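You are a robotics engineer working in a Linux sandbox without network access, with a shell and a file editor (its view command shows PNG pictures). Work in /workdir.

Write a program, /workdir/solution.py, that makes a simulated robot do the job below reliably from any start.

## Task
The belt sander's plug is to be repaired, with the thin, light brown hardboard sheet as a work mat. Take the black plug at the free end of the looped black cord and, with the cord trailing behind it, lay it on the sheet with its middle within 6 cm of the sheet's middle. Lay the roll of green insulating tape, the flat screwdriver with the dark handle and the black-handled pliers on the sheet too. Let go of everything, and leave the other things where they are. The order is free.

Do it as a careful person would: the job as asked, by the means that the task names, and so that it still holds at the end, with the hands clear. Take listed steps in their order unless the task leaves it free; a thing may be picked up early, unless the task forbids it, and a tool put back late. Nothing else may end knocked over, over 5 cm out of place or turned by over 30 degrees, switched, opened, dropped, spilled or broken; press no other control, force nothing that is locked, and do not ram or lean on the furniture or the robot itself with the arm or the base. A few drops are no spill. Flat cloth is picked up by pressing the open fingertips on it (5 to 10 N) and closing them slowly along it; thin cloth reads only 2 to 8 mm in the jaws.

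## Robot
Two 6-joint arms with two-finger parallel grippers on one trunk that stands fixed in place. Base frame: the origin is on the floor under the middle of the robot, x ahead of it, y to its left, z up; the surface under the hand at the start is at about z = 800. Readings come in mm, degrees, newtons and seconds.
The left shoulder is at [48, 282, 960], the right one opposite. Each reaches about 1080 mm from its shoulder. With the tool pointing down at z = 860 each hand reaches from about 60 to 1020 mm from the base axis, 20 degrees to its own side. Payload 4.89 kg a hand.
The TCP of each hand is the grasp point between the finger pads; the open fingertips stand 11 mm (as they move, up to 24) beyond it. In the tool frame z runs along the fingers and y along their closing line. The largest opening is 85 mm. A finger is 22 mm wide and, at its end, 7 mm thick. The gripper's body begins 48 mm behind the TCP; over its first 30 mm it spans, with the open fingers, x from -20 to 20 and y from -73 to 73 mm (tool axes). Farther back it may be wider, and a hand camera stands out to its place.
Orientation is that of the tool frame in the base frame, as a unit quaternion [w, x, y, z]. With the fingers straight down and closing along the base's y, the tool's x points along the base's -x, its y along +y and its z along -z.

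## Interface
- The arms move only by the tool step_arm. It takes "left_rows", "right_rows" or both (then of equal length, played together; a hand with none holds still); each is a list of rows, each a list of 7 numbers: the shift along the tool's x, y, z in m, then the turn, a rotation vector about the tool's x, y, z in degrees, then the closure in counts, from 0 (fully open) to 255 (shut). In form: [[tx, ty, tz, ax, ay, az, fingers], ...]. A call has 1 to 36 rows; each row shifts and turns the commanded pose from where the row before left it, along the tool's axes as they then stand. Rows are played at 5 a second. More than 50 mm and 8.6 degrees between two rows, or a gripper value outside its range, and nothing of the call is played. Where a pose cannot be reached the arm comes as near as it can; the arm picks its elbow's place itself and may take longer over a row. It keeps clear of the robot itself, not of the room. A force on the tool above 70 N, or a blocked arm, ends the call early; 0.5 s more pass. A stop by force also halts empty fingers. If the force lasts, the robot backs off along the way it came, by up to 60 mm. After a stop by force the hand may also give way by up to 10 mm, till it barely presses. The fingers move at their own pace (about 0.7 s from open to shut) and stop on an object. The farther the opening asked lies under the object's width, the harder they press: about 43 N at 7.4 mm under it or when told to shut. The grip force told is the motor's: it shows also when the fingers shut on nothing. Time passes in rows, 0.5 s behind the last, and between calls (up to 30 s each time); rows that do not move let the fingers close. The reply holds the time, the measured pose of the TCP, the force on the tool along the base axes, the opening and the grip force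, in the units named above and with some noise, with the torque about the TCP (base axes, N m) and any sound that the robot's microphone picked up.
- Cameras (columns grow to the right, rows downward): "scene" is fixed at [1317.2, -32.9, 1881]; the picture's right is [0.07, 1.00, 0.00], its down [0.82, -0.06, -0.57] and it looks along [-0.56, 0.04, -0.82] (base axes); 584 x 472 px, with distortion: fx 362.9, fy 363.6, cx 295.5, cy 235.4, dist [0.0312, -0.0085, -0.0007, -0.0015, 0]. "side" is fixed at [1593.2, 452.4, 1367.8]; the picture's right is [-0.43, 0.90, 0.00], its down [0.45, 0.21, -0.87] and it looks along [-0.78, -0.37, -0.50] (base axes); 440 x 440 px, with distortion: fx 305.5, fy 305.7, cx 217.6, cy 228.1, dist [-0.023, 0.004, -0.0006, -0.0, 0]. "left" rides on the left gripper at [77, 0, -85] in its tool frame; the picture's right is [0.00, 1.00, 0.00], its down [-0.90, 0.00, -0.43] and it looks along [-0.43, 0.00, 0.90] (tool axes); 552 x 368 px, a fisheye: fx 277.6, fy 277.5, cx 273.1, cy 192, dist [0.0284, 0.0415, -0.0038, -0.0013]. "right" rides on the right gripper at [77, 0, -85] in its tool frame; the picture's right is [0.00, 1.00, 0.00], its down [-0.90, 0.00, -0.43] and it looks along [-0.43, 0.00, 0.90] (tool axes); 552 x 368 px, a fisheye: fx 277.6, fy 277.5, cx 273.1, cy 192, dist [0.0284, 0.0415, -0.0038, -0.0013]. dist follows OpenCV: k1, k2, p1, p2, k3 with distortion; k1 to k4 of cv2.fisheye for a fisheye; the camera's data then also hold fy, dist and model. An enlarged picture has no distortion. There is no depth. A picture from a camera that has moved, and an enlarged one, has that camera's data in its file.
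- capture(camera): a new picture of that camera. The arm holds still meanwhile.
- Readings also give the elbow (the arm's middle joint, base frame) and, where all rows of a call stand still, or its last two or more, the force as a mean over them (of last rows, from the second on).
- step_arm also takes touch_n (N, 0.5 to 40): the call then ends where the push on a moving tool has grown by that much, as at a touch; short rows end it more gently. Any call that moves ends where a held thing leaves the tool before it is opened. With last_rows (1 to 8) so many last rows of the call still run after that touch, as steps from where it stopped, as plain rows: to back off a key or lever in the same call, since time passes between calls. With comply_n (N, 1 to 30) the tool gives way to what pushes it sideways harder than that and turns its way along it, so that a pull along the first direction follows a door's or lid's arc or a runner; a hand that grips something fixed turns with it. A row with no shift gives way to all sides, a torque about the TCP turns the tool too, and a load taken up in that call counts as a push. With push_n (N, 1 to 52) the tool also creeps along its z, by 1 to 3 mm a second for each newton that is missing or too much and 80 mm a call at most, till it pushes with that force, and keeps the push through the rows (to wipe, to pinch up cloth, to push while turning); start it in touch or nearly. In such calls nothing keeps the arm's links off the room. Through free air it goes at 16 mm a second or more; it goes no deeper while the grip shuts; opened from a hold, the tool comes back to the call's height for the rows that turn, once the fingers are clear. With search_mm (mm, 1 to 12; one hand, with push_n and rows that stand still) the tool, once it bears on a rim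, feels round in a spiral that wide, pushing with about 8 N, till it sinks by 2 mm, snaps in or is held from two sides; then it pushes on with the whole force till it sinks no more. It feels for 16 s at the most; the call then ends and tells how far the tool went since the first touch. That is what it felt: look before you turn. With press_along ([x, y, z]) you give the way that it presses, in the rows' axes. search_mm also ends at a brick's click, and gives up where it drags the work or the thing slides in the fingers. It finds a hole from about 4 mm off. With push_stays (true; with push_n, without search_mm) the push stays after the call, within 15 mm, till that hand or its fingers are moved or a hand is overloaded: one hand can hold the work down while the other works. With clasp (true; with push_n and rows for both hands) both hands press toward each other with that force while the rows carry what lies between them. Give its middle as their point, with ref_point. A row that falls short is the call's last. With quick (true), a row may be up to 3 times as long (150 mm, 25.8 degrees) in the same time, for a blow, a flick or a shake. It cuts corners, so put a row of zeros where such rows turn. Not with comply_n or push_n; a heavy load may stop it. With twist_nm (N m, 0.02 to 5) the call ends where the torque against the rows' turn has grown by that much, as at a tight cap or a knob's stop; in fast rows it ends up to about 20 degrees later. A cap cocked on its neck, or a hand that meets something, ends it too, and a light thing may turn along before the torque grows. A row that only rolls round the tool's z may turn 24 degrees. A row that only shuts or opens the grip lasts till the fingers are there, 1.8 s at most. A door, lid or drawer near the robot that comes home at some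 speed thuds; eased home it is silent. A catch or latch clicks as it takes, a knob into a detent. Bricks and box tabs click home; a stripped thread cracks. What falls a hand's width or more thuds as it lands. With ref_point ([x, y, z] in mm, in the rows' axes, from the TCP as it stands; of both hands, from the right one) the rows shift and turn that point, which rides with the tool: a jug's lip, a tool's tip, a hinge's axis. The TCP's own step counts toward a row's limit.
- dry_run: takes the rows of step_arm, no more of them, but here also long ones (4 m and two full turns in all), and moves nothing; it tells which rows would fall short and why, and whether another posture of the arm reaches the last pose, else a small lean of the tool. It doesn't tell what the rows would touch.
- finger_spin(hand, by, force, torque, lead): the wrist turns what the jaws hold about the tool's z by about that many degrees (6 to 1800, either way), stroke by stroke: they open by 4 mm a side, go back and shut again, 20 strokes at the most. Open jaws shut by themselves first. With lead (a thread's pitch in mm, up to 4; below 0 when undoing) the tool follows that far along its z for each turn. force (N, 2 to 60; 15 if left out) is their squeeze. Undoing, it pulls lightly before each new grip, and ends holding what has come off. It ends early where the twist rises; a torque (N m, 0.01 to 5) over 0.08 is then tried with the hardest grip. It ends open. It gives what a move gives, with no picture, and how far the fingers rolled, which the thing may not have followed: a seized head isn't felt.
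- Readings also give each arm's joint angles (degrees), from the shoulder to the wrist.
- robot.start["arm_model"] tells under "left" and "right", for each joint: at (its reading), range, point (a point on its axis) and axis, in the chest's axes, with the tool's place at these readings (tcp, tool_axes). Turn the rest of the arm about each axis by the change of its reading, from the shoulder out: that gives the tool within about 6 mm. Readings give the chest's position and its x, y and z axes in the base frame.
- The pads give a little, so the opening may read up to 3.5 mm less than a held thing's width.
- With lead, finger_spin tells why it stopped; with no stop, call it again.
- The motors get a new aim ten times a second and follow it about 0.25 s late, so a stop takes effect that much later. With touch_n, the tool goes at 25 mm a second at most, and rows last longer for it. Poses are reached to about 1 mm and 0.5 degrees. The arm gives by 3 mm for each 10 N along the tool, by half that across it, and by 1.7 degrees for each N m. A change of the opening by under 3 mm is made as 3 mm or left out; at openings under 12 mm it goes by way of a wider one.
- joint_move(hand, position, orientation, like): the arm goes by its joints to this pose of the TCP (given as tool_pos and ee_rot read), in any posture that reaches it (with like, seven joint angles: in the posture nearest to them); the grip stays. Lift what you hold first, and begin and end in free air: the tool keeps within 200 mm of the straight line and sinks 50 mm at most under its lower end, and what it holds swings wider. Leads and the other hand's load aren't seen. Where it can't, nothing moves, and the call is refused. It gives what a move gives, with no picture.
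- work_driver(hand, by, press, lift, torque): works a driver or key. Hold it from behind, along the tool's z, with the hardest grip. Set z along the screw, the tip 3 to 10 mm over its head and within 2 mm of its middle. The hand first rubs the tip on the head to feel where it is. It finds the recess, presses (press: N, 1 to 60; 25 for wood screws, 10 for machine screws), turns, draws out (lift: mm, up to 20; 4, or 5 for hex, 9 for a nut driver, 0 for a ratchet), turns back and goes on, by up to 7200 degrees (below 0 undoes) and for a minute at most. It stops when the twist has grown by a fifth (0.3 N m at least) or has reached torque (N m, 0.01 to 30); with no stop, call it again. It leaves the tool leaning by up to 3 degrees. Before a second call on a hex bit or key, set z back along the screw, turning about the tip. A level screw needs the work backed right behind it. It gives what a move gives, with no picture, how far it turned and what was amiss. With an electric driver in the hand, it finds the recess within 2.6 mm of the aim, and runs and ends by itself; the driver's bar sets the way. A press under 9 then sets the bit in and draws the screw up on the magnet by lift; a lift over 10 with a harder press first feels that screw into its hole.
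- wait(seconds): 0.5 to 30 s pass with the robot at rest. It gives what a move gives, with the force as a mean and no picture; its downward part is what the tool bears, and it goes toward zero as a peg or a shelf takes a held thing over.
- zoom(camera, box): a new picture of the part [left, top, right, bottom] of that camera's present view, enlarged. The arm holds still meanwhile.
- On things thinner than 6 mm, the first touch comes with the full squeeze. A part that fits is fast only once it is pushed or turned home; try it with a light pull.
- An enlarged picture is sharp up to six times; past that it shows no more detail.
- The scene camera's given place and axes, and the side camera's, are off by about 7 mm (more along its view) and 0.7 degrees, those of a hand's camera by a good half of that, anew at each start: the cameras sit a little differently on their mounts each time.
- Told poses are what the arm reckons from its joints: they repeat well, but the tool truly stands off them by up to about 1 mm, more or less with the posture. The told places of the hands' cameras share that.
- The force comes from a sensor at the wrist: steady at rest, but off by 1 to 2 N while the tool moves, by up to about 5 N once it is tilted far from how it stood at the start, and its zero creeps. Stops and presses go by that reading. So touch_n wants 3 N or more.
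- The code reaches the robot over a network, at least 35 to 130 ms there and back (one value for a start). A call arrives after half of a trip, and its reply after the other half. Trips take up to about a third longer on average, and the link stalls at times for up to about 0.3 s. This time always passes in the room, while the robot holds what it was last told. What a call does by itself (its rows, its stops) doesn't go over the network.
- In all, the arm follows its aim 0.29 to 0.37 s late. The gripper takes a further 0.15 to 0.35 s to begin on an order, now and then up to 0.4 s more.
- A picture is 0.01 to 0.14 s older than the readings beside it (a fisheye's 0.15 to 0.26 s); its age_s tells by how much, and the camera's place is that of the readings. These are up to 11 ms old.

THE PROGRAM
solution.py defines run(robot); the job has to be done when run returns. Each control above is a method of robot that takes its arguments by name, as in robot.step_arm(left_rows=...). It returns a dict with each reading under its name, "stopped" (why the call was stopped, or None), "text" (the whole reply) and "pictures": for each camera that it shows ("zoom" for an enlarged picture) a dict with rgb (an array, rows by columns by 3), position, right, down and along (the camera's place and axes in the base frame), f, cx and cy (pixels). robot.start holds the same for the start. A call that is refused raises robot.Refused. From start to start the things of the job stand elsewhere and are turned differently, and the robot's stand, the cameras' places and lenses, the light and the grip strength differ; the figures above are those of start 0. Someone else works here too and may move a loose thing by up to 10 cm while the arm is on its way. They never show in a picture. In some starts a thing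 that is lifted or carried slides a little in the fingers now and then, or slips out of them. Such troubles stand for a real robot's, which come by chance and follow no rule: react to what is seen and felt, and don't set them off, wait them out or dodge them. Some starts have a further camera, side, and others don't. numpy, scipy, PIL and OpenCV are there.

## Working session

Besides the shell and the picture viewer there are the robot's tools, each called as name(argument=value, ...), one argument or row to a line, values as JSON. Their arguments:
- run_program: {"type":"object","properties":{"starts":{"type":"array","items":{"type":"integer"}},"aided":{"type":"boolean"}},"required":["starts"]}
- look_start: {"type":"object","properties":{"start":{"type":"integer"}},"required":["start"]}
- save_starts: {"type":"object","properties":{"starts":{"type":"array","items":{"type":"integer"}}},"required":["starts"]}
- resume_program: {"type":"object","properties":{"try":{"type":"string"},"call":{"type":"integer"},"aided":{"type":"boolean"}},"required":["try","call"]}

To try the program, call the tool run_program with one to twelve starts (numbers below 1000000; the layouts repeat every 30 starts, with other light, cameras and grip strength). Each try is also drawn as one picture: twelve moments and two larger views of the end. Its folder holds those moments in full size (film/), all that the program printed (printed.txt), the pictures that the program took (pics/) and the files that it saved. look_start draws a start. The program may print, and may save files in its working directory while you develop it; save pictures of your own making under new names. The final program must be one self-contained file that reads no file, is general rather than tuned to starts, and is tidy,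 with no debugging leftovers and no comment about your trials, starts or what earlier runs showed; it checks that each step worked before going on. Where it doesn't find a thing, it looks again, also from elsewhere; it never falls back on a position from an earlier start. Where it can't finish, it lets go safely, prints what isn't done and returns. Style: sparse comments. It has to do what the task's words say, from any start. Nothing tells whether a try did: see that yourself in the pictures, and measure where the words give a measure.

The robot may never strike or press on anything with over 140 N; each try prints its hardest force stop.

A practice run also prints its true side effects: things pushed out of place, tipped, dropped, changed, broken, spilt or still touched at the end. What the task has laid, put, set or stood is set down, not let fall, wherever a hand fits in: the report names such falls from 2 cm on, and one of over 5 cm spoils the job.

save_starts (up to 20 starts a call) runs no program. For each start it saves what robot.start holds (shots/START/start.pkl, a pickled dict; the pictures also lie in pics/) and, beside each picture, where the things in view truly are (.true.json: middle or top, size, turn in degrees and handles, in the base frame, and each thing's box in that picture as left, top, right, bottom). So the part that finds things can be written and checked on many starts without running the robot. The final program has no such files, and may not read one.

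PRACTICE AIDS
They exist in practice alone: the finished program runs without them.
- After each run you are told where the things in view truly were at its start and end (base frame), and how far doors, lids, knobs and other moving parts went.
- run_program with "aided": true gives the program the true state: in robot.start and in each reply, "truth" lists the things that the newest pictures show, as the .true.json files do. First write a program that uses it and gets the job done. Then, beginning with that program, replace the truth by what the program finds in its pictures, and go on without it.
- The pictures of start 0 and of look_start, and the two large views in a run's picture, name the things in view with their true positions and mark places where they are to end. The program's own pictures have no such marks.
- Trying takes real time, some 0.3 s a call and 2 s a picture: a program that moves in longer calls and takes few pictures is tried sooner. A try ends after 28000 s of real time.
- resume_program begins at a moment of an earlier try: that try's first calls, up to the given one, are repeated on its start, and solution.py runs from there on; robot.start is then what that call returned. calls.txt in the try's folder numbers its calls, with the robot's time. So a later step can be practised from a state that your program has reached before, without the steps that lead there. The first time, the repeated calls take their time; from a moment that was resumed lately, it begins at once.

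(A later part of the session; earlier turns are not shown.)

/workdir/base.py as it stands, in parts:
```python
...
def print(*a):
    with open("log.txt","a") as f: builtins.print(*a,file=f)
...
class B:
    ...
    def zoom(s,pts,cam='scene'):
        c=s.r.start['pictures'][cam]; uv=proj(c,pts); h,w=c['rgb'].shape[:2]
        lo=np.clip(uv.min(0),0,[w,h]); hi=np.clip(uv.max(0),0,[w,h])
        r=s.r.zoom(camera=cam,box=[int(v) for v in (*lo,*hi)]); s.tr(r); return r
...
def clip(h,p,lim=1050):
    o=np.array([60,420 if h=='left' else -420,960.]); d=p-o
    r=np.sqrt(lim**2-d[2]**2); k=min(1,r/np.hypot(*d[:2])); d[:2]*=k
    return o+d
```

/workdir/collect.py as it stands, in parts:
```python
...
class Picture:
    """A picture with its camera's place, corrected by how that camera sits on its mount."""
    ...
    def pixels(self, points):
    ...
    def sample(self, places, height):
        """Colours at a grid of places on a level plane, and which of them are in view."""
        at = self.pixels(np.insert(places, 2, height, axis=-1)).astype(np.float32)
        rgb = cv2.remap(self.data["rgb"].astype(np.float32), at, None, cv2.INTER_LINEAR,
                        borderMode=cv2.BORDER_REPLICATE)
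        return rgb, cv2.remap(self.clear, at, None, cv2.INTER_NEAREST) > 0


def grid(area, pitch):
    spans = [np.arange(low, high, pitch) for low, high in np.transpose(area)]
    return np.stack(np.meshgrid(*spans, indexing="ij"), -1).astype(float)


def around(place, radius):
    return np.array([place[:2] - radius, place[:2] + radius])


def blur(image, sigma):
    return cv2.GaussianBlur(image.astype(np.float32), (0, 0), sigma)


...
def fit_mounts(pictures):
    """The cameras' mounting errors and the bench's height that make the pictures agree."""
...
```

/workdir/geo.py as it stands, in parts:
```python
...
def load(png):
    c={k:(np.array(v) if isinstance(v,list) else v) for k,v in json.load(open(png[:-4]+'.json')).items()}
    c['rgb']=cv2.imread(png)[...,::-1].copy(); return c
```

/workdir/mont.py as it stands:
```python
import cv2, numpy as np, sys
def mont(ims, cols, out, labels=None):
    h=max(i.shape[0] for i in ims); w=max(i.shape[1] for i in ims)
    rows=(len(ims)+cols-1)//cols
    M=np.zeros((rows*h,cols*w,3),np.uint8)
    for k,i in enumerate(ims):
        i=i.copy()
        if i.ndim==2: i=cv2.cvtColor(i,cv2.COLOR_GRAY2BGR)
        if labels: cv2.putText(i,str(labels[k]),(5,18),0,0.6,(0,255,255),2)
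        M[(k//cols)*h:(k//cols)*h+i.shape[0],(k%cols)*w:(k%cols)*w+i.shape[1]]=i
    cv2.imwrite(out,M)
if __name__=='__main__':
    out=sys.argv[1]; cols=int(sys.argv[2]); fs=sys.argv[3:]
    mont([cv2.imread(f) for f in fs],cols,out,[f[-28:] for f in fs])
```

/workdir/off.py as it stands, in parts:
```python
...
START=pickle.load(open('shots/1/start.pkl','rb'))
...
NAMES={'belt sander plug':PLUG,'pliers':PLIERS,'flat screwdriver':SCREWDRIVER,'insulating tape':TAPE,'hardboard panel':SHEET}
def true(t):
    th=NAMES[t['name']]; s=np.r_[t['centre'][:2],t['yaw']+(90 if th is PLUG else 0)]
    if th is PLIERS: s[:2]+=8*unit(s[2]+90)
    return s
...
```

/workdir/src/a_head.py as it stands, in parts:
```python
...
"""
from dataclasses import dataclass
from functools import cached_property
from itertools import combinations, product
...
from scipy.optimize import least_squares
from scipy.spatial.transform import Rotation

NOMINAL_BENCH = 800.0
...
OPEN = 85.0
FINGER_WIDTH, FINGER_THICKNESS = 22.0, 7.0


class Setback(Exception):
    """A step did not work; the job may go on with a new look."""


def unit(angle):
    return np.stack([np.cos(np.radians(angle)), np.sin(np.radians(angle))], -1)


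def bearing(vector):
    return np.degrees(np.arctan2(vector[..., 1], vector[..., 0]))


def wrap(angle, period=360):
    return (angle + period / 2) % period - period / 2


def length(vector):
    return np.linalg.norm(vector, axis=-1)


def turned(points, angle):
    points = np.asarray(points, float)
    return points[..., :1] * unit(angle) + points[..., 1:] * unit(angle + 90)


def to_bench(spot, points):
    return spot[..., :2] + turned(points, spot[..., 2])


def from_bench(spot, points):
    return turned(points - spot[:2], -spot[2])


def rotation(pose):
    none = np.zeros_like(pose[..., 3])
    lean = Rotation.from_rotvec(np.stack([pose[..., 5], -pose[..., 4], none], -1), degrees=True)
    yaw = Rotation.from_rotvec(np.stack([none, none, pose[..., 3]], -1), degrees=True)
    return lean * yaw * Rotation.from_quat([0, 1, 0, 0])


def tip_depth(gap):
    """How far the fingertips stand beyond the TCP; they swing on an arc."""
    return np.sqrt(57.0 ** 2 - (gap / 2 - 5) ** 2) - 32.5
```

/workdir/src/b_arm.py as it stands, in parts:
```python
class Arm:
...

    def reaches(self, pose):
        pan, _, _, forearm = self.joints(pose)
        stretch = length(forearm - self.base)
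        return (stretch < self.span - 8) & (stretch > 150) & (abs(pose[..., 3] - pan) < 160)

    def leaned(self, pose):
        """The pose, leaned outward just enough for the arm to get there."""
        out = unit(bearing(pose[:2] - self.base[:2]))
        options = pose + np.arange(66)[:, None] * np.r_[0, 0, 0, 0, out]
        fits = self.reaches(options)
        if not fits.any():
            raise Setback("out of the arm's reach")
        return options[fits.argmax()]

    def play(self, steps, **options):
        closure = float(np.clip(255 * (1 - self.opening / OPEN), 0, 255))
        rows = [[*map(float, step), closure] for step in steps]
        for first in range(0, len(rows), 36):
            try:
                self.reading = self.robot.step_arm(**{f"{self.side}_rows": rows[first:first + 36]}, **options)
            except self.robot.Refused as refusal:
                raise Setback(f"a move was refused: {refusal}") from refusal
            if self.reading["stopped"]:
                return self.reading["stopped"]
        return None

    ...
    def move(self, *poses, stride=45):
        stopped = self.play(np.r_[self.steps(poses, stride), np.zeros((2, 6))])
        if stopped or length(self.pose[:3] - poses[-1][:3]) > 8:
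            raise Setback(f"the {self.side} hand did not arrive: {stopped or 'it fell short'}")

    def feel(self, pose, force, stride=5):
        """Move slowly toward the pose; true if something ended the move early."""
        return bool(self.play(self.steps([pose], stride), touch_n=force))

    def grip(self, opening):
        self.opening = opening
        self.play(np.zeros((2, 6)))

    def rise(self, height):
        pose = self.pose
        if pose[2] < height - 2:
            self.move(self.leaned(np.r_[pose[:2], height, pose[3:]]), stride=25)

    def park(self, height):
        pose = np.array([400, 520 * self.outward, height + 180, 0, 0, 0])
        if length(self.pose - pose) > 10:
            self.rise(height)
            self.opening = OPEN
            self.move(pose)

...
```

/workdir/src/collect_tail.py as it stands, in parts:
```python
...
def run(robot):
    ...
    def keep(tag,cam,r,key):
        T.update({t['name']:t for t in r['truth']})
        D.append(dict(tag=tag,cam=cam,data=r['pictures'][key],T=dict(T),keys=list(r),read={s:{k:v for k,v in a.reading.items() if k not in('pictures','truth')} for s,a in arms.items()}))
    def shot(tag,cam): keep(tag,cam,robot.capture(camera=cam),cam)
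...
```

View /workdir/my/a.png

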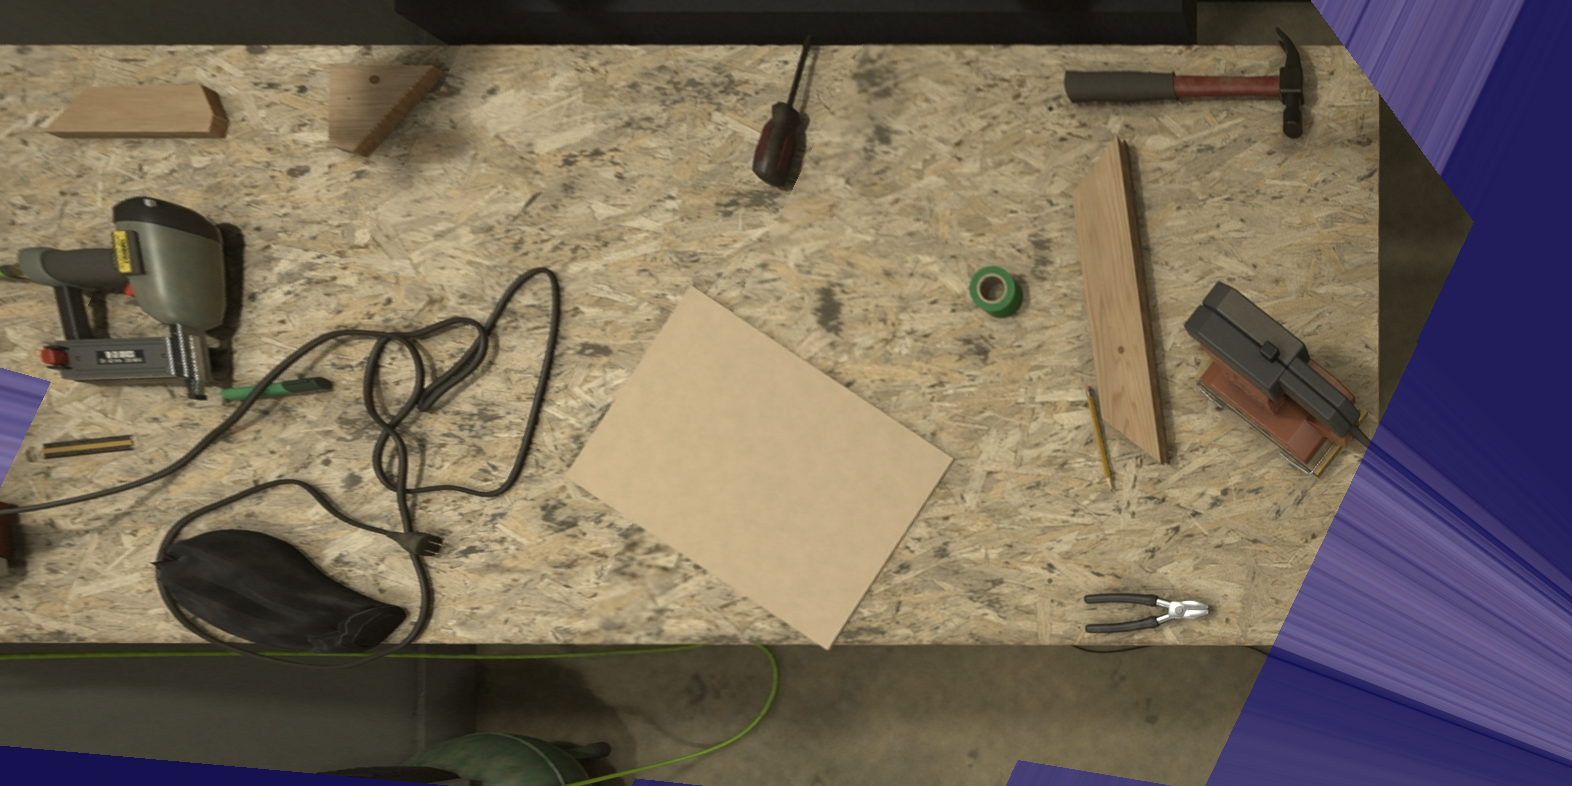

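```bash
cd /workdir && cat > src/d_shapes.py <<'E'
def tube(*sections, side=0.0, roundness=1.0):
    """Convex pieces of a lying tube, from its sections: (place along it, half width, half height)."""
    circle = unit(np.arange(0, 360, 22.5))
    circle = np.sign(circle) * abs(circle) ** roundness
    rings = [np.insert(circle * half + [shift, 0], 0, along, axis=1)
             for (along, *half), shift in zip(sections, np.broadcast_to(side, len(sections)))]
    return [np.r_[a, b] for a, b in zip(rings, rings[1:])]


def pair(pieces):
    return pieces + [piece * [1, -1, 1] for piece in pieces]


def prism(corners, low=0):
    return [np.concatenate([np.insert(np.asarray(corners, float), 2, level, axis=1) for level in (low, 0)])]


def some_of(items, count):
    return np.random.default_rng(0).choice(items, min(count, len(items)), replace=False)


@dataclass(frozen=True)
class Part:
    """Convex pieces that stand out from their surroundings in one tone; without a tone, a hole."""
    tone: str
    pieces: list
    weight: float = 0


@dataclass(frozen=True)
class Hold:
    """A place to grip a thing: its width and middle height there, and how low the fingertips may go."""
    at: tuple
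    width: float
    middle: float
    opening: float
    tips: float
    cost: float = 0


@dataclass(frozen=True, eq=False)
class Thing:
    """A shape along its heading, with heights counted from `level` above what it lies on."""
    name: str
    level: float
    parts: tuple
    holds: tuple = ()
    symmetry: float = 360

    @cached_property
    def corners(self):
        return np.concatenate([piece[:, :2] for part in self.parts for piece in part.pieces])

    @cached_property
    def radius(self):
        return length(self.corners).max()

    @cached_property
    def canvas(self):
        return grid(np.round([self.corners.min(0) - 45, self.corners.max(0) + 45]), 1)

    @cached_property
    def outline(self):
        area = self.draw(np.zeros(2)) > 0
        return np.unique(np.round(self.canvas[area & ~ndimage.binary_erosion(area)] / 5), axis=0) * 5

    def draw(self, slant):
        """Which part covers each cell of the canvas, seen along a slanted line."""
        labels = np.zeros(np.multiply(self.canvas.shape[:2], 2), np.uint8)
        for label, part in enumerate(self.parts, 1):
            for piece in part.pieces:
                cells = (piece[:, :2] + piece[:, 2:] * slant - self.canvas[0, 0])[:, ::-1] * 32
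                cv2.fillConvexPoly(labels, cv2.convexHull(cells.astype(np.int32)), label * bool(part.tone), shift=4)
        return labels[::2, ::2]

    def silhouettes(self, slant):
        labels = self.draw(slant)
        return [Silhouette(part, self.canvas, labels == label, labels == 0, max(2, self.radius / 45))
                for label, part in enumerate(self.parts, 1) if part.weight and (labels == label).sum() > 8]


class Silhouette:
    """Points inside a part, round it and on its edge; the edge's points are grouped into sides."""

    def __init__(self, part, canvas, area, free, margin):
        self.tone, self.weight = part.tone, part.weight
        distance = cv2.distanceTransform((~area).astype(np.uint8), cv2.DIST_L2, 3)
        inside, rim, edge = (tuple(some_of(np.argwhere(cells), 200).T) for cells in (
            area, free & (distance > margin) & (distance < 4 * margin), free & (distance < 1.2)))
        self.facing = bearing(gradient(area, 1.5)[edge])
        self.points = canvas[inside], canvas[rim], canvas[edge] + 0.7 * unit(self.facing)
        front = canvas[edge][:, 0] > np.median(canvas[edge][:, 0])
        self.sides = np.eye(8)[np.round(self.facing / 90).astype(int) % 4 + 4 * front]


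CIRCLE = unit(np.arange(0, 360, 10))
HALF_SHEET = np.array([220, 160])
SHEET = Thing("sheet", 4, symmetry=180, parts=(
    Part("plain", prism((HALF_SHEET - 6) * list(product((1, -1), repeat=2))), 1),
))
PLUG = Thing("plug", 12, holds=(Hold((15, 0), 30, 12, 46, 4.5),), parts=(
    Part("dark", tube((-56, 8, 4), (-48, 4, 4))),
    Part("dark", tube((-48, 3.4, 3.4), (-25, 3.4, 3.4)), 0.2),
    Part("brass", pair(tube((28, 1, 3), (41, 1, 3), side=6.3)), 0.1),
    Part("dark", tube((-25, 4.3, 4.3), (-16, 5, 5), (-10, 7, 6.5), (-1, 10.7, 9), (7, 13.3, 10.5), (15, 14.7, 11.5),
                      (24, 14.7, 11.3), (26, 13.5, 10), roundness=0.85), 0.7),
))
PLIERS = Thing("pliers", 8, holds=(
    Hold((3, 0), 50, 8, 68, 0.5), Hold((-20, 20.5), 12, 8, 24, 0, cost=25), Hold((-20, -20.5), 12, 8, 24, 0, cost=25),
), parts=(
    Part("steel", pair(tube((14, 4, 4), (36, 4, 4), side=(14, 7)))
         + tube((34, 10, 5), (42, 12.5, 5), (68, 12, 5), (87, 6, 4)), 0.3),
    Part("dark", pair(tube((-86, 3, 4), (-83, 5.6, 7), (-45, 6, 7.5), (-15, 6, 7.5), (0, 6, 7.5), (10, 7.2, 8),
                           (15, 5, 6), side=(20.5, 20.5, 22, 20, 18, 16, 15))), 0.7),
))
SCREWDRIVER = Thing("screwdriver", 14, holds=(Hold((-48, 0), 31, 15, 52, 3),), parts=(
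    Part("dark", tube((0, 3, 3), (104, 3, 3)), 0.35),
    Part("dark", tube((-110, 9, 9), (-107, 13, 13), (-90, 16, 16), (-50, 16, 16), (-24, 11, 11), (-8, 12.5, 12.5),
                      (0, 9.5, 9.5), (2, 6, 6)), 0.65),
))
TAPE = Thing("tape", 19, symmetry=1, holds=(Hold((0, 0), 61, 10, 82, 2),), parts=(
    Part("green", prism(30.5 * CIRCLE, low=-19), 1),
    Part("", prism(20 * CIRCLE)),
))
TO_LAY = (PLUG, PLIERS, TAPE, SCREWDRIVER)


E
cat > src/e_view.py <<'E'
def ramp(values, low, high):
    return np.clip((values - low) / (high - low), 0, 1).astype(np.float32)


def gradient(image, sigma):
    return np.stack(np.gradient(blur(image, sigma)), -1)


def row_mean(values, weights):
    return (values * weights).sum(1, keepdims=True) / (weights.sum(1, keepdims=True) + 1e-3)


def row_percentile(values, weights, share):
    return np.percentile(np.where(weights > 0.5, values, row_mean(values, weights)), share, 1, keepdims=True)


class TopView:
    """One camera's pictures of an area, laid out on a level plane."""

    def __init__(self, pictures, area, height):
        self.pitch = 1.0 if np.ptp(area, axis=0).max() < 500 else 1.5
        self.places = grid(area, self.pitch)
        self.eye = pictures[0].position - [0, 0, height]
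        self.rgb = np.zeros(self.places.shape[:2] + (3,), np.float32)
        self.seen = np.zeros(self.places.shape[:2], bool)
        for picture in pictures:
            rgb, seen = picture.sample(self.places, height)
            self.rgb[~self.seen] = rgb[~self.seen]
            self.seen |= seen
        self.edges = lru_cache(self.find_edges)

    @cached_property
    def tones(self):
        light = np.log(self.rgb.mean(-1) + 8)
        red, green, blue = np.moveaxis(np.log(blur(self.rgb, 1 / self.pitch) + 8), -1, 0)
        shade = np.percentile(light[self.seen], 85) - light
        wood = self.seen & (shade < 0.3)
        coolness, greenness = (hue - np.median(hue[wood]) for hue in (blue - red, green - red))
        grain = blur(abs(blur(light, 1.5 / self.pitch) - blur(light, 4 / self.pitch)), 3 / self.pitch)
        grain /= np.percentile(grain[wood], 80) + 1e-6
        return {"dark": shade + coolness, "steel": 3 * coolness, "brass": -6 * coolness, "green": 1.5 * greenness,
                "plain": blur(ramp(grain, 0.6, 0.35) * ramp(shade, 0.8, 0.35), 3 / self.pitch)}

    def find_edges(self, tone):
        """The direction of the tone's slope as a doubled angle, so that its sign does not count."""
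        slope = gradient(self.tones[tone], 0.75) / self.pitch
        strength = length(slope) ** 2
        direction = blur(strength[..., None] * unit(2 * bearing(slope)), 1 / self.pitch)
        return direction / (blur(strength, 1 / self.pitch)[..., None] + 0.02 ** 2)

    def read(self, image, places):
        at = ((places - self.places[0, 0]) / self.pitch).astype(np.float32)
        return cv2.remap(image.astype(np.float32, copy=False), at[..., 1], at[..., 0], cv2.INTER_LINEAR)

    def silhouettes(self, thing, spot):
        return thing.silhouettes(np.clip(-from_bench(spot, self.eye[:2]) / self.eye[2], -2, 2))

    def fit(self, shapes, spots):
        """How well the shapes fit at each spot, from 0 to 1."""
        score = 1.0
        for shape in shapes:
            inside, rim, edge = (to_bench(spots[:, None], points) for points in shape.points)
            inside_seen, rim_seen, edge_seen = (self.read(self.seen, places) for places in (inside, rim, edge))
            inner, outer = (self.read(self.tones[shape.tone], places) for places in (inside, rim))
            level, ground = row_percentile(inner, inside_seen, 75), row_percentile(outer, rim_seen, 30)
            contrast = np.maximum(level - ground, 0.45)
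            filled = row_mean(ramp((inner - ground) / contrast, 0.3, 0.6), inside_seen)
            apart = row_mean(ramp((level - outer) / contrast, 0, 0.5), rim_seen)

            aligned = (self.read(self.edges(shape.tone), edge) * unit(2 * (shape.facing + spots[:, 2:]))).sum(-1)
            shares = edge_seen @ shape.sides
            sides = (ramp(aligned, 0.3, 0.9) * edge_seen) @ shape.sides / (shares + 1e-3)
            outlined = np.exp(row_mean(np.log(sides + 0.03), shares))
            in_view = ramp(edge_seen.mean(1, keepdims=True), 0, 0.8)
            score = score * (filled ** 2 * apart * outlined * in_view + 0.01) ** shape.weight
        return score[:, 0]

    def refine(self, thing, spot):
        moves = np.array(list(product((0, -1, 1), (0, -1, 1), np.degrees([0, -1, 1, -2, 2]) / thing.radius)))
        shapes = self.silhouettes(thing, spot)
        for step in (3, 1.5, 0.5):
            for _ in range(6):
                scores = self.fit(shapes, spot + step * moves)
                spot = spot + step * moves[scores.argmax()]
                if scores.argmax() == 0:
                    break
        return scores.max(), spot

    def rough_fit(self, shapes, heading, layers, pitch):
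        reach = max(length(shape.points[1]).max() for shape in shapes)
        half = int(reach / pitch) + 1
        kernels = {tone: np.zeros((2 * half + 1, 2 * half + 1, 3), np.float32) for tone in layers}
        for shape in shapes:
            along_edge = np.insert(2 * unit(2 * (shape.facing + heading)), 0, 0, axis=1)
            for points, value in zip(shape.points, ([1, 0, 0], [-0.5, 0, 0], along_edge)):
                cells = np.round(turned(points, heading) / pitch).astype(int) + half
                np.add.at(kernels[shape.tone], tuple(cells.T), np.multiply(value, shape.weight / len(points)))
        return sum(cv2.filter2D(layer[..., i], -1, kernels[tone][..., i], borderType=cv2.BORDER_CONSTANT)
                   for tone, layer in layers.items() for i in range(3))

    def find(self, thing, count=4):
        """The best fits of the thing, as (score, spot)."""
        if self.seen.mean() < 0.02:
            return []
        skip = round(max(3, thing.radius / 35) / self.pitch)
        places, middle = self.places[::skip, ::skip], self.places[self.seen].mean(0)
        layers = {tone: blur(np.dstack([ramp(self.tones[tone], 0.15, 0.6), self.edges(tone)]) * self.seen[..., None],
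                             skip / 2)[::skip, ::skip] for tone in {part.tone for part in thing.parts if part.weight}}
        headings = np.arange(0, thing.symmetry, 6)
        scores = np.array([self.rough_fit(self.silhouettes(thing, np.r_[middle, heading]), heading, layers,
                                          skip * self.pitch) for heading in headings])
        fits = []
        for _ in range(count):
            turn, row, column = np.unravel_index(scores.argmax(), scores.shape)
            fits.append(self.refine(thing, np.r_[places[row, column], headings[turn]]))
            scores[:, length(places - places[row, column]) < thing.radius / 3] = 0
        return fits


class Cameras:
    def __init__(self, robot, arms):
        self.robot, self.arms, self.mounts = robot, arms, {}
        self.fixed = [camera for camera in ("scene", "side") if camera in robot.start["pictures"]]

    def picture(self, camera, data):
        return Picture(camera, data, self.mounts.get(camera, np.zeros(6)), self.arms)

    def capture(self, camera):
        return self.picture(camera, self.robot.capture(camera=camera)["pictures"][camera])

    def enlarge(self, camera, area, height):
        """A fixed camera's picture of an area of the bench."""
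        whole = self.picture(camera, self.robot.start["pictures"][camera])
        corners = whole.pixels(np.array(list(product(*area.T, [height]))))
        low, high = np.clip([corners.min(0) - 5, corners.max(0) + 5], 0, whole.clear.shape[::-1])
        if min(high - low) < 20:
            return self.capture(camera)
        reply = self.robot.zoom(camera=camera, box=[int(value) for value in (*low, *high)])
        return self.picture(camera, reply["pictures"]["zoom"])


E
cat > src/f_plan.py <<'E'
@dataclass
class Grasp:
    """A pose of the hand on a thing that lies at `spot`."""
    arm: Arm
    hold: Hold
    spot: np.ndarray
    pose: np.ndarray
    cost: float

    def at(self, spot, rise=0.0):
        """The hand's pose when the thing is at another spot."""
        turn = spot[..., 2] - self.spot[2]
        place = to_bench(spot, from_bench(self.spot, self.pose[:2]))
        height_and_yaw = np.stack([np.full_like(turn, self.pose[2] + rise), self.pose[3] + turn], -1)
        return np.concatenate([place, height_and_yaw, turned(self.pose[4:], turn)], -1)


def grasps(arm, thing, hold, spot, floor):
    """The reachable poses in which both fingers get past the thing's middle and the hand clears the floor."""
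    turns = np.arange(0, 360, 180 if thing.symmetry > 1 else 15)
    turn, pitch, roll = np.array(list(product(turns, np.arange(-36, 37, 4), np.arange(-20, 21, 2)))).T
    yaw = wrap(spot[2] + turn)
    poses = np.c_[np.zeros((len(yaw), 3)), yaw, turned(np.c_[pitch, roll], yaw)]
    axes = rotation(poses).as_matrix()
    upward, along = axes[:, 2], axes[:, :, 2]
    drop = np.maximum(*(abs(upward) @ [FINGER_WIDTH / 2, gap / 2 + FINGER_THICKNESS, tip_depth(gap)]
                        for gap in (hold.opening, hold.width)))
    back = (hold.tips + drop - hold.middle) / abs(upward[:, 2])
    poses[:, :3] = np.r_[to_bench(spot, hold.at), floor + hold.middle] - back[:, None] * along
    bite = tip_depth(hold.width) - back - max(hold.width / 2 - hold.middle, 0) * abs(upward[:, 1])
    cost = hold.cost + 0.5 * abs(pitch) + 1.5 * abs(roll) + 0.03 * abs(yaw) + 8 * np.maximum(4 - bite, 0)
    usable = arm.reaches(poses) & (bite > 0.5) & (poses[:, 2] + upward @ CAMERA_CORNER > floor + 40)
    return [Grasp(arm, hold, spot, pose, price) for pose, price in zip(poses[usable], cost[usable])]


def sheet_margin(sheet, points):
    """How far the points lie inside the sheet's edge."""
    return (HALF_SHEET - abs(from_bench(sheet, points))).min(-1)


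def spots_around(spot, radius, pitch, headings):
    places = grid(around(spot, radius), pitch).reshape(-1, 2)
    return np.c_[np.repeat(places, len(headings), axis=0), np.tile(headings, len(places))]


def plug_goals(spot, sheet):
    """Spots for the plug and their costs; it keeps its heading, so that the cord trails without springing back."""
    goals = spots_around(sheet, 160, 8, [spot[2]])
    miss = length(goals[:, :2] - sheet[:2])
    return goals, 0.5 * miss + 5 * np.maximum(miss - 28, 0)


def tool_goals(thing, spot, sheet, occupied):
    """Spots on the sheet and their costs: well inside it, with room for the fingers, and near."""
    turns = np.arange(-180, 181, 15)
    goals = spots_around(sheet, 225, 15, spot[2] + turns)
    margin = sheet_margin(sheet, to_bench(goals[:, None], thing.outline)).min(-1)
    goals, margin = goals[margin > 8], margin[margin > 8]
    cost = 0.02 * length(goals[:, :2] - spot[:2]) + 0.05 * abs(goals[:, 2] - spot[2])
    cost += 0.1 * np.maximum(36 - margin, 0) ** 2
    if len(occupied):
        room = cKDTree(occupied).query(to_bench(goals[:, None], thing.outline), distance_upper_bound=50)[0].min(-1)
        cost += 0.1 * np.maximum(48 - room, 0) ** 2 + 20 * np.maximum(22 - room, 0)
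    return goals, cost


def best_pair(options, goals, costs):
    """The grasp and the goal within its reach that cost least together."""
    lowest, best = np.inf, None
    for grasp in sorted(options, key=lambda grasp: grasp.cost):
        open_goals = np.flatnonzero(grasp.cost + costs < lowest)
        if not len(open_goals):
            break
        open_goals = open_goals[grasp.arm.reaches(grasp.at(goals[open_goals], rise=20))]
        if len(open_goals):
            index = open_goals[costs[open_goals].argmin()]
            lowest, best = grasp.cost + costs[index], (grasp, goals[index])
    if best is None:
        raise Setback("no hand reaches both the thing and its place")
    return best


def low_way(grasp, goal):
    return [grasp.arm.leaned(pose) for pose in grasp.at(np.linspace(grasp.spot, goal, 6), rise=CARRY_HEIGHT)]


def high_way(grasp, goal):
    """Back over the cord and high up, so that its loops are lifted off what they lie round, not dragged."""
    end = grasp.at(goal)
    ahead = unit(bearing(end - grasp.pose))
    outward = unit(bearing(grasp.pose[:3] - grasp.arm.base))
    way = []
    for share, forward, aside, rise in CORD_ARC:
        pose = grasp.pose + share * (end - grasp.pose) + np.r_[forward * ahead + aside * outward, rise, 0, 0, 0]
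        way.append(grasp.arm.leaned(pose))
    return way


E
cat > src/g_job.py <<'E'
class Job:
    def __init__(self, robot):
        self.arms = [Arm(robot, side) for side in ("left", "right")]
        self.cameras = Cameras(robot, self.arms)
        self.bench = NOMINAL_BENCH
        self.spots = {}
        self.doubted = {thing: [] for thing in (SHEET, *TO_LAY)}
        self.failed_poses = []
        self.laid = set()
        self.on_sheet = np.zeros((0, 2))

    def park(self, except_for=None):
        for arm in self.arms:
            if arm is not except_for:
                arm.park(self.bench + TRAVEL_HEIGHT)

    def look_down(self, place, yaw=0):
        """A picture of a place by the nearer hand, from above everything on the bench."""
        arm = min(self.arms, key=lambda arm: length(place[:2] - arm.base[:2]))
        self.park(except_for=arm)
        arm.rise(self.bench + TRAVEL_HEIGHT)
        arm.move(arm.leaned(np.r_[place[:2], self.bench, yaw, 0, 0], back=TRAVEL_HEIGHT))
        return self.cameras.capture(arm.side)

    def calibrate(self):
        """Find how the cameras sit and how high the bench is; gives the scene camera's pictures."""
        pictures = []
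        for arm in self.arms:
            self.park(except_for=arm)
            for *attitude, distance in CALIBRATION_VIEWS:
                arm.move(arm.leaned(np.r_[560.0, 260 * arm.outward, self.bench, attitude], back=distance))
                pictures.append(self.cameras.capture(arm.side))
        self.park()
        tiles = [self.cameras.enlarge("scene", area, self.bench) for area in TILES]
        try:
            self.cameras.mounts, self.bench = fit_mounts(pictures + tiles)
        except Setback as setback:
            print(f"Going on with the cameras as told: {setback}.")
        return [self.cameras.picture("scene", tile.data) for tile in tiles]

    def recognise(self, thing, pictures, areas, trusted=False):
        """Note where the pictures show the thing; false if they don't."""
        lowest, found = LEAST_FIT, None
        floor = self.floor(self.spots[thing]) if thing in self.spots and thing is not SHEET else self.bench
        for area in areas:
            view = TopView(pictures, area, floor + thing.level)
            for score, spot in view.find(thing):
                if not trusted:
                    score *= 0.8 ** sum(length(spot[:2] - other[:2]) < 40 for other in self.doubted[thing])
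                if score > lowest and not self.part_of_a_tool(thing, spot):
                    lowest, found = score, (view, spot)
        if found:
            view, self.spots[thing] = found
            if thing is SHEET:
                inside = view.seen & (sheet_margin(self.spots[SHEET], view.places) > 8)
                dark = view.tones["dark"] - np.median(view.tones["dark"][inside])
                self.on_sheet = some_of(view.places[inside & (dark > 0.6)], 2000)
        return bool(found)

    def part_of_a_tool(self, thing, spot):
        return thing is PLUG and any(
            length(to_bench(self.spots[tool], tool.outline) - spot[:2]).min() < 18
            for tool in (SCREWDRIVER, PLIERS) if tool in self.spots)

    def locate(self, thing):
        """Look where the thing last was, then all over the bench, with one camera after another."""
        nearby = [[around(self.spots[thing], thing.radius + 130)]] if thing in self.spots else []
        for areas in nearby + [TILES]:
            for camera in self.cameras.fixed:
                self.park()
                if self.recognise(thing, [self.cameras.enlarge(camera, area, self.bench) for area in areas], areas):
                    return
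            for area, yaw in product(areas, (-45, 45)):
                if self.recognise(thing, [self.look_down(area.mean(0), yaw)], [area], trusted=True):
                    return
        self.spots.pop(thing, None)
        raise Setback(f"the {thing.name} is not to be seen")

    def floor(self, spot):
        on_sheet = SHEET in self.spots and sheet_margin(self.spots[SHEET], spot[:2]) > 0
        return self.bench + SHEET.level * on_sheet

    def plan(self, thing):
        spot, sheet = self.spots[thing], self.spots[SHEET]
        options = [grasp for arm in self.arms for hold in thing.holds
                   for grasp in grasps(arm, thing, hold, spot, self.floor(spot))]
        for grasp, failed in product(options, self.failed_poses):
            if length(grasp.pose[:2] - failed[:2]) < 15:
                grasp.cost += 40 * np.cos(np.radians(grasp.pose[3] - failed[3])) ** 4
        if thing is PLUG:
            return best_pair(options, *plug_goals(spot, sheet))
        others = [to_bench(self.spots[other], other.outline) for other in TO_LAY
                  if other is not thing and other in self.spots]
        apart = cKDTree(to_bench(spot, thing.outline)).query(self.on_sheet)[0] > 20
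        return best_pair(options, *tool_goals(thing, spot, sheet, np.concatenate([self.on_sheet[apart], *others])))

    def approach(self, thing):
        """Bring a hand over the thing, looking and correcting until the two agree."""
        if thing not in self.spots:
            self.locate(thing)
        for yaw in (0, 60, -60):
            spot = self.spots[thing]
            if self.recognise(thing, [self.look_down(spot, yaw)], [around(spot, thing.radius + 130)], trusted=True):
                break
            self.doubted[thing].append(spot)
            self.locate(thing)
        else:
            raise Setback(f"a closer look does not show the {thing.name}")
        for _ in range(4):
            grasp, goal = self.plan(thing)
            arm = grasp.arm
            self.park(except_for=arm)
            arm.opening = OPEN
            arm.move(arm.leaned(grasp.pose, back=150), arm.leaned(grasp.pose, back=HOVER))
            picture = self.cameras.capture(arm.side)
            if not self.recognise(thing, [picture], [around(grasp.spot, thing.radius + 110)], trusted=True):
                raise Setback(f"the {thing.name} is no longer under the hand")
            change = self.spots[thing] - grasp.spot
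            change[2] = wrap(change[2], thing.symmetry)
            if length(change[:2]) < 8 and abs(change[2]) < 6:
                return replace(grasp, spot=grasp.spot + change, pose=grasp.at(grasp.spot + change)), goal
        raise Setback(f"the {thing.name} does not keep its place")

    def pick(self, thing, grasp):
        arm, hold = grasp.arm, grasp.hold
        arm.opening = hold.opening
        arm.move(arm.leaned(grasp.pose, back=HOVER - 10))
        if arm.feel(arm.leaned(grasp.pose), 6):
            if arm.pose[2] > grasp.pose[2] + 3:
                raise Setback(f"something is in the fingers' way at the {thing.name}")
            arm.rise(arm.pose[2] + 3)
        arm.grip(0)
        if not hold.width - 9 < arm.gap < hold.width + 6:
            raise Setback(f"the fingers did not close on the {thing.name}")

    def set_down(self, grasp, pose):
        arm = grasp.arm
        arm.feel(arm.leaned(pose + 6 * UP), 6)
        arm.feel(arm.leaned(pose - 6 * UP), 4, stride=1.5)
        arm.let_go(grasp.hold.opening)

    def transfer(self, thing):
        grasp, goal = self.approach(thing)
        arm = grasp.arm
        self.laid.discard(thing)
        try:
            self.pick(thing, grasp)
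        except Setback:
            self.failed_poses.append(grasp.pose)
            arm.let_go(grasp.hold.opening)
            raise
        far = length(goal[:2] - grasp.spot[:2]) > 200
        try:
            arm.move(*(high_way if thing is PLUG and far else low_way)(grasp, goal), stride=25)
        except Setback:
            if arm.gap > grasp.hold.width / 2:
                arm.move(arm.leaned(np.r_[grasp.pose[:2], arm.pose[2], grasp.pose[3:]]),
                         arm.leaned(grasp.pose + CARRY_HEIGHT * UP), stride=25)
                self.set_down(grasp, grasp.pose)
            self.spots[thing] = np.r_[arm.pose[:2], grasp.spot[2]]
            raise
        self.set_down(grasp, grasp.at(goal, rise=self.floor(goal) - self.floor(grasp.spot)))
        self.spots[thing] = goal
        self.laid.add(thing)

    def is_done(self, thing):
        if thing not in self.laid or thing not in self.spots or SHEET not in self.spots:
            return False
        spot, sheet = self.spots[thing], self.spots[SHEET]
        if thing is PLUG:
            return length(spot[:2] - sheet[:2]) < PLUG_TOLERANCE
        return sheet_margin(sheet, to_bench(spot, thing.outline)).min() > 2

    def work(self):
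        pictures = self.calibrate()
        for thing in (SHEET, *TO_LAY[::-1]):
            self.recognise(thing, pictures, TILES)
        tries = dict.fromkeys(TO_LAY, 0)
        while left := [thing for thing in TO_LAY if not self.is_done(thing) and tries[thing] < MOST_TRIES]:
            tries[left[0]] += 1
            try:
                if SHEET not in self.spots:
                    self.locate(SHEET)
                self.transfer(left[0])
                for thing in (SHEET, *self.laid):
                    self.locate(thing)
            except Setback as setback:
                print(f"Setback with the {left[0].name}: {setback}.")
        self.park()


def run(robot):
    job = Job(robot)
    job.work()
    undone = [thing.name for thing in TO_LAY if not job.is_done(thing)]
    print(f"Not laid on the sheet: {', '.join(undone)}." if undone else "Everything lies on the sheet.")
E
python3 - <<'E'
s=open('/workdir/src/a_head.py').read()
s=s.replace("import dataclass\n","import dataclass, replace\n").replace("import cached_property","import cached_property, lru_cache").replace("from scipy.spatial.transform","from scipy.spatial import cKDTree\nfrom scipy.spatial.transform")
s=s.replace('''FINGER_WIDTH, FINGER_THICKNESS = 22.0, 7.0
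''','''FINGER_WIDTH, FINGER_THICKNESS = 22.0, 7.0
CAMERA_CORNER = np.array([90.0, 0.0, -79.0])
TILES = [np.array([[x - 330, y - 380], [x + 330, y + 380]]) for x in (440, 880) for y in (-540, 0, 540)]
CALIBRATION_VIEWS = ((0, 0, 0, 250), (80, 10, 20, 140), (-80, 10, -20, 140))  # yaw, lean, distance
TRAVEL_HEIGHT, HOVER, CARRY_HEIGHT = 250.0, 55.0, 40.0
# Share of the way to the goal, extra shift toward the goal, shift away from the robot, height.
CORD_ARC = ((0, 0, 0, 40), (0, -100, 0, 200), (0, -180, 20, 420), (0, -50, 55, 580), (0.43, 0, 110, 580),
            (0.95, 0, 140, 500), (1, 45, 80, 300), (1, 10, 10, 100), (1, 0, 0, 40))
LEAST_FIT = 0.33
PLUG_TOLERANCE = 48.0
MOST_TRIES = 6
UP = np.array([0, 0, 1, 0, 0, 0])
''')
open('/workdir/src/a_head.py','w').write(s)
s=open('/workdir/src/b_arm.py').read()
a=s.index("    def leaned"); b=s.index("    def play")
s=s[:a]+'''    def leaned(self, pose, back=0.0):
        """The pose, drawn back along the fingers, and leaned outward just enough for the arm to get there."""
        out = unit(bearing(pose[:2] - self.base[:2]))
        effort = np.arange(150)[:, None]
        lean = np.minimum(effort, max(50 - pose[4:] @ out, 0))
        options = pose + lean * np.r_[0, 0, 0, 0, out] - 4 * (effort - lean) * np.r_[out, 0, 0, 0, 0]
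        options[:, :3] -= back * rotation(options).apply([0, 0, 1])
        fits = self.reaches(options, reserve=4)
        if not fits.any():
            raise Setback("out of the arm's reach")
        return options[fits.argmax()]

'''+s[b:]
s=s.replace("def reaches(self, pose):","def reaches(self, pose, reserve=8):").replace("self.span - 8) & (stretch > 150) & (abs(pose[..., 3] - pan) < 160)","self.span - reserve) & (stretch > 150) & (abs(pose[..., 3] - pan) < 180 - 3 * reserve)")
s=s.replace('''    def rise(self''','''    def let_go(self, opening):
        self.grip(opening)
        self.move(self.leaned(self.pose, back=HOVER), stride=15)

    def rise(self''')
s=s.replace("height + 180","height + 50")
open('/workdir/src/b_arm.py','w').write(s)
E
cat > t.py <<'E'
exec(open('off.py').read())
import json
def truths(k):
    T={}
    for f in glob.glob(f'shots/{k}/**/*.true.json',recursive=True):
        j=json.load(open(f)); j=j if isinstance(j,list) else j.get('things',j)
        for t in j: T[t['name']]=t
    return T
for k in range(20):
    T=truths(k); J=Job(types.SimpleNamespace(start=START))
    J.spots={th:true(T[n]) for n,th in NAMES.items() if n in T}; out=[]
    for th in TO_LAY:
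        if th not in J.spots: continue
        t0=time.time()
        try: g,goal=J.plan(th)
        except Setback as e: out.append(th.name+' FAIL'); continue
        pr=turned(g.pose[4:],-g.pose[3]); o=to_bench(goal,th.outline)
        occ=np.concatenate([J.on_sheet]+[to_bench(J.spots[x],x.outline) for x in TO_LAY if x is not th and x in J.spots])
        out.append('%s %s w%d y%.0f p%.0f r%.0f turn%.0f m%.0f c%.0f %.1fs'%(th.name[:4],g.arm.side[0],g.hold.width,g.pose[3],*pr,goal[2]-g.spot[2],length(goal[:2]-J.spots[SHEET][:2]) if th is PLUG else sheet_margin(J.spots[SHEET],o).min(),cKDTree(occ).query(o)[0].min(),time.time()-t0))
        if th is PLUG:
            J.on_sheet=to_bench(goal,np.c_[-np.arange(30,300,3.),np.zeros(90)])
            if k in(1,12,4): print(np.array(high_way(g,goal))-np.r_[g.pose[:3],0,0,0])
        J.spots[th]=goal
    print(k,' | '.join(out))
E
python3 t.py
```

```text
0 plug r w30 y72 p0 r0 turn0 m0 c354 0.0s | plie l w12 y-88 p0 r4 turn15 m36 c56 0.6s | tape l w61 y-2 p0 r0 turn0 m38 c58 0.5s | scre l w31 y-13 p0 r0 turn105 m24 c45 0.4s
[[   0.     0.    40.    72.     7.4   22.8]
 [   6.3  -99.8  200.    72.    15.3   21.7]
 [  31.4 -180.3  420.    72.    46.4   14. ]
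 [ -19.3  -45.1  580.    72.    51.8   19. ]
 [ -29.7  178.5  580.    72.    45.7   29.4]
 [ -31.2  387.   500.    72.    39.3   35.9]
 [  18.6  501.5  300.    72.    36.8   37.9]
 [ -20.6  483.6  100.    72.    11.9   25.1]
 [ -30.   474.    40.    72.     7.4   22.8]]
1 plug r w30 y72 p24 r-0 turn0 m18 c246 0.0s | plie l w50 y7 p8 r0 turn0 m37 c85 0.5s | tape l w61 y-7 p0 r0 turn0 m33 c48 0.4s | scre r w31 y50 p20 r-0 turn15 m42 c51 0.5s
2 plug r w30 y72 p8 r-0 turn0 m0 c263 0.0s | plie l w50 y66 p16 r0 turn0 m40 c54 0.5s | tape l w61 y-2 p0 r0 turn0 m38 c49 0.4s | scre r w31 y-46 p-12 r-0 turn-75 m39 c48 0.4s
3 plug r w30 y72 p8 r-0 turn0 m0 c293 0.0s | plie l w50 y56 p4 r0 turn0 m46 c58 0.5s | tape l w61 y-2 p12 r0 turn0 m33 c47 1.0s | scre r w31 y-61 p-12 r0 turn-75 m35 c51 0.4s
[[   0.     0.    40.    72.     0.     0. ]
 [  47.9  -87.8  200.    72.    19.9   -2.3]
 [  66.8 -151.5  420.    72.    49.2   -8.8]
 [ -24.8  -38.1  580.    72.    49.9   -3.4]
 [ -34.4  175.   580.    72.    49.2    8.7]
 [ -83.3  406.   500.    72.    38.    17.8]
 [-176.6  468.5  300.    72.     6.8    4.2]
 [-229.8  439.5  100.    72.     0.     0. ]
 [-235.   431.    40.    72.     0.     0. ]]
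4 plug r w30 y72 p0 r0 turn0 m0 c272 0.0s | plie l w50 y83 p-0 r-6 turn0 m37 c75 0.5s | tape l w61 y1 p0 r0 turn0 m39 c82 0.5s | scre l w31 y-18 p0 r0 turn-60 m29 c44 0.5s
5 plug r w30 y72 p12 r-0 turn0 m0 c267 0.0s | plie l w50 y-13 p0 r0 turn0 m35 c76 0.6s | tape l w61 y-6 p0 r0 turn0 m47 c51 0.5s | scre r w31 y66 p16 r0 turn0 m32 c48 0.4s
6 plug r w30 y72 p20 r-0 turn0 m0 c343 0.0s | plie l w50 y-39 p0 r0 turn15 m38 c59 0.5s | tape l w61 y1 p0 r0 turn0 m35 c51 0.5s | scre r w31 y49 p8 r0 turn15 m41 c51 0.4s
7 plug r w30 y72 p0 r0 turn0 m0 c303 0.0s | plie l w50 y86 p0 r0 turn0 m37 c78 0.6s | tape l w61 y-1 p0 r0 turn0 m38 c52 0.5s | scre r w31 y-13 p0 r0 turn60 m39 c46 0.5s
8 plug r w30 y72 p20 r-0 turn0 m23 c291 0.0s | plie l w50 y49 p8 r0 turn0 m38 c67 0.5s | tape l w61 y0 p8 r0 turn0 m36 c49 0.6s | scre r w31 y-38 p20 r0 turn90 m39 c46 0.4s
9 plug r w30 y72 p4 r-0 turn0 m0 c239 0.0s | plie l w50 y44 p24 r-0 turn-15 m37 c49 0.5s | tape l w61 y4 p0 r0 turn0 m46 c59 0.5s | scre r w31 y-99 p4 r-0 turn150 m36 c43 0.4s
10 plug r w30 y72 p20 r-0 turn0 m8 c235 0.0s | plie l w50 y-80 p0 r0 turn-15 m38 c50 0.5s | tape l w61 y5 p0 r0 turn0 m39 c57 0.4s | scre r w31 y12 p-12 r0 turn-135 m38 c46 0.5s
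11 plug r w30 y72 p0 r0 turn0 m0 c244 0.0s | plie l w50 y-1 p16 r0 turn0 m36 c86 0.6s | tape l w61 y4 p0 r0 turn0 m48 c55 0.5s | scre l w31 y77 p0 r0 turn0 m35 c58 0.4s
[[   0.     0.    40.    72.     9.9   30.4]
 [   4.1  -99.9  200.    72.     9.9   30.4]
 [  27.4 -178.3  420.    72.    30.7   27.8]
 [  38.6  -46.1  580.    72.    49.3   31.3]
 [  -4.2  193.8  580.    72.    40.1   39.7]
 [ -35.5  402.2  500.    72.    32.6   43.5]
 [  -0.5  517.7  300.    72.    30.1   44.4]
 [ -11.4  516.8  100.    72.    14.    33.3]
 [ -21.   506.    40.    72.     9.9   30.4]]
12 plug r w30 y72 p32 r-0 turn0 m25 c260 0.1s | plie l w50 y-83 p0 r0 turn15 m35 c47 0.6s | tape l w61 y-6 p0 r0 turn0 m37 c67 0.5s | scre l w31 y40 p0 r0 turn45 m39 c39 0.4s
13 plug r w30 y72 p12 r-0 turn0 m0 c212 0.0s | plie l w50 y-70 p28 r-0 turn0 m37 c51 0.5s | tape l w61 y-7 p0 r0 turn0 m46 c98 0.5s | scre l w31 y54 p0 r0 turn-165 m33 c43 0.4s
14 plug r w30 y72 p0 r0 turn0 m0 c293 0.0s | plie l w50 y-15 p0 r0 turn0 m35 c53 0.5s | tape l w61 y-4 p0 r0 turn0 m36 c73 0.5s | scre l w31 y82 p0 r0 turn30 m36 c58 0.4s
15 plug r w30 y72 p0 r0 turn0 m0 c298 0.0s | plie l w50 y-82 p0 r4 turn-15 m34 c54 0.6s | tape l w61 y0 p0 r0 turn0 m36 c106 0.5s | scre l w31 y27 p0 r0 turn-150 m48 c46 0.4s
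16 plug r w30 y72 p0 r0 turn0 m0 c242 0.0s | plie l w50 y-61 p0 r0 turn0 m40 c50 0.5s | tape l w61 y3 p0 r0 turn0 m37 c51 0.5s | scre l w31 y-79 p0 r0 turn0 m47 c57 0.5s
17 plug r w30 y72 p16 r-0 turn0 m0 c290 0.0s | plie l w12 y-72 p0 r12 turn0 m36 c57 0.6s | tape l w61 y-4 p0 r0 turn0 m41 c67 0.5s | scre l w31 y26 p0 r0 turn-90 m38 c43 0.4s
18 plug r w30 y72 p16 r-0 turn0 m0 c267 0.0s | plie l w50 y1 p12 r0 turn0 m39 c56 0.6s | tape l w61 y-4 p0 r0 turn0 m49 c49 0.6s | scre r w31 y-16 p12 r-0 turn75 m36 c47 0.5s
19 plug r w30 y72 p16 r-0 turn0 m0 c250 0.0s | plie l w50 y14 p0 r0 turn0 m36 c88 0.6s | tape l w61 y-4 p0 r0 turn0 m38 c46 0.5s | scre r w31 y-31 p-8 r0 turn-75 m41 c57 0.4s
```

```bash
cd /workdir && cat > src/dev_tail.py <<'E'


import pickle, time, traceback
_run=run
_N={'belt sander plug':PLUG,'pliers':PLIERS,'flat screwdriver':SCREWDRIVER,'insulating tape':TAPE,'hardboard panel':SHEET}
def _true(t):
    th=_N[t['name']]; s=np.r_[t['centre'][:2],t['yaw']+(90 if th is PLUG else 0)]
    if th is PLIERS: s[:2]+=8*unit(s[2]+90)
    return s
def run(robot):
    np.set_printoptions(precision=0,suppress=True,linewidth=200)
    L=open('log.txt','w'); T={t['name']:t for t in robot.start.get('truth',[])}; T0=dict(T); D=[]; S={'t':0}
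    def log(*a): L.write('%5.1f '%S['t']+' '.join(str(x) for x in a)+'\n'); L.flush()
    import builtins
    globals()['print']=lambda *a: (log('PRINT',*a),builtins.print(*a))
    class R:
        start=robot.start; Refused=robot.Refused
        def __getattr__(self,name):
            def call(**k):
                r=getattr(robot,name)(**k); S['t']=r.get('clock',S['t'])
                if name=='step_arm':
                    s='left' if 'left_rows' in k else 'right'
                    log(' ',s[0],len(k[s+'_rows']),'T' if 'touch_n' in k else '',np.array(r[s+'_tool_pos']),'gap',r[s+'_finger_gap'],'F',np.array(r[s+'_force']),'M',r[s+'_moment'],'STOP '+r['stopped'] if r['stopped'] else '',*[l for l in r['text'].split('\n') if 'ound' in l or 'heard' in l])
                for t in r.get('truth',[]):
                    o=T.get(t['name']); T0.setdefault(t['name'],t)
                    if o and (length(np.subtract(o['centre'],t['centre']))>2 or abs(wrap(o['yaw']-t['yaw']))>3): log('      moved',t['name'],t['centre'],t['yaw'],t.get('tilt'))
                    if not o or length(np.subtract(o['centre'],t['centre']))>2 or abs(wrap(o['yaw']-t['yaw']))>3 or name!='step_arm': T[t['name']]=t
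                return r
            return call
    rec=Job.recognise
    def recognise(self,thing,pictures,areas,**k):
        S['job']=self; S['fits']=[]; ok=rec(self,thing,pictures,areas,**k)
        f=sorted(S['fits'],key=lambda a:-a[0]); t=[t for n,t in T.items() if _N.get(n) is thing]
        other=[a[0] for a in f if length(a[1][:2]-f[0][1][:2])>thing.radius]; e=''
        if t and ok: s=_true(t[0]); e=np.r_[from_bench(s,self.spots[thing][:2]),wrap(self.spots[thing][2]-s[2],thing.symmetry)]
        log('SEE',thing.name,pictures[0].camera,len(areas),'z%.0f'%pictures[0].position[2],ok,'%.2f/%.2f'%(f[0][0] if f else 0,other[0] if other else 0),self.spots.get(thing),'err',e)
        D.append(dict(thing=thing.name,pics=[vars(p) for p in pictures],areas=areas,T=dict(T),bench=self.bench,t=S['t'],ok=ok,spots={a.name:b for a,b in self.spots.items()}))
        return ok
    Job.recognise=recognise
    fnd=TopView.find
    def find(self,*a,**k): f=fnd(self,*a,**k); S['fits']+=f; return f
    TopView.find=find
    pl=Job.plan
    def plan(self,thing): g,goal=pl(self,thing); log('PLAN',thing.name,g.arm.side,g.hold.width,g.pose,'pitch/roll',turned(g.pose[4:],-g.pose[3]),'goal',goal,'bench %.1f'%self.bench); return g,goal
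    Job.plan=plan
    r=R()
    try: _run(r)
    except Exception: print(traceback.format_exc())
    if T:
        a=S['job'].arms[1]
        try:
            a.move(a.leaned(np.array([820,T0['belt sander plug']['centre'][1]-100,1080,0,0,0.]))); r.capture(camera='right'); S['job'].park()
        except Exception: log(traceback.format_exc())
        P=np.array(T0['belt sander plug']['centre']); sh=_true(T['hardboard panel'])
        log('END',*['%s %s %s'%(n,np.array(t['centre'][:2])-P[:2]-[77,-185],t['yaw']) for n,t in T.items() if 'bag' in n],'plug off %.0f'%length(_true(T['belt sander plug'])[:2]-sh[:2]),
            *['%s %.0f'%(th.name[:4],sheet_margin(sh,to_bench(_true(T[n]),th.outline)).min()) for n,th in _N.items() if th in TO_LAY[1:]],'sheet moved',sh-_true(T0['hardboard panel']))
    pickle.dump(D,open('data.pkl','wb'))
E
cat > mk.sh <<'E'
cat src/[a-z]_*.py > solution.py
[ "$1" = final ] || cat src/dev_tail.py >> solution.py
python3 -c "import ast;ast.parse(open('solution.py').read())"; wc -l solution.py
E
sh mk.sh; df -h /workdir | tail -1
```

```text
928 solution.py
/dev/vda        252G  1.8G   80G   3% /
```

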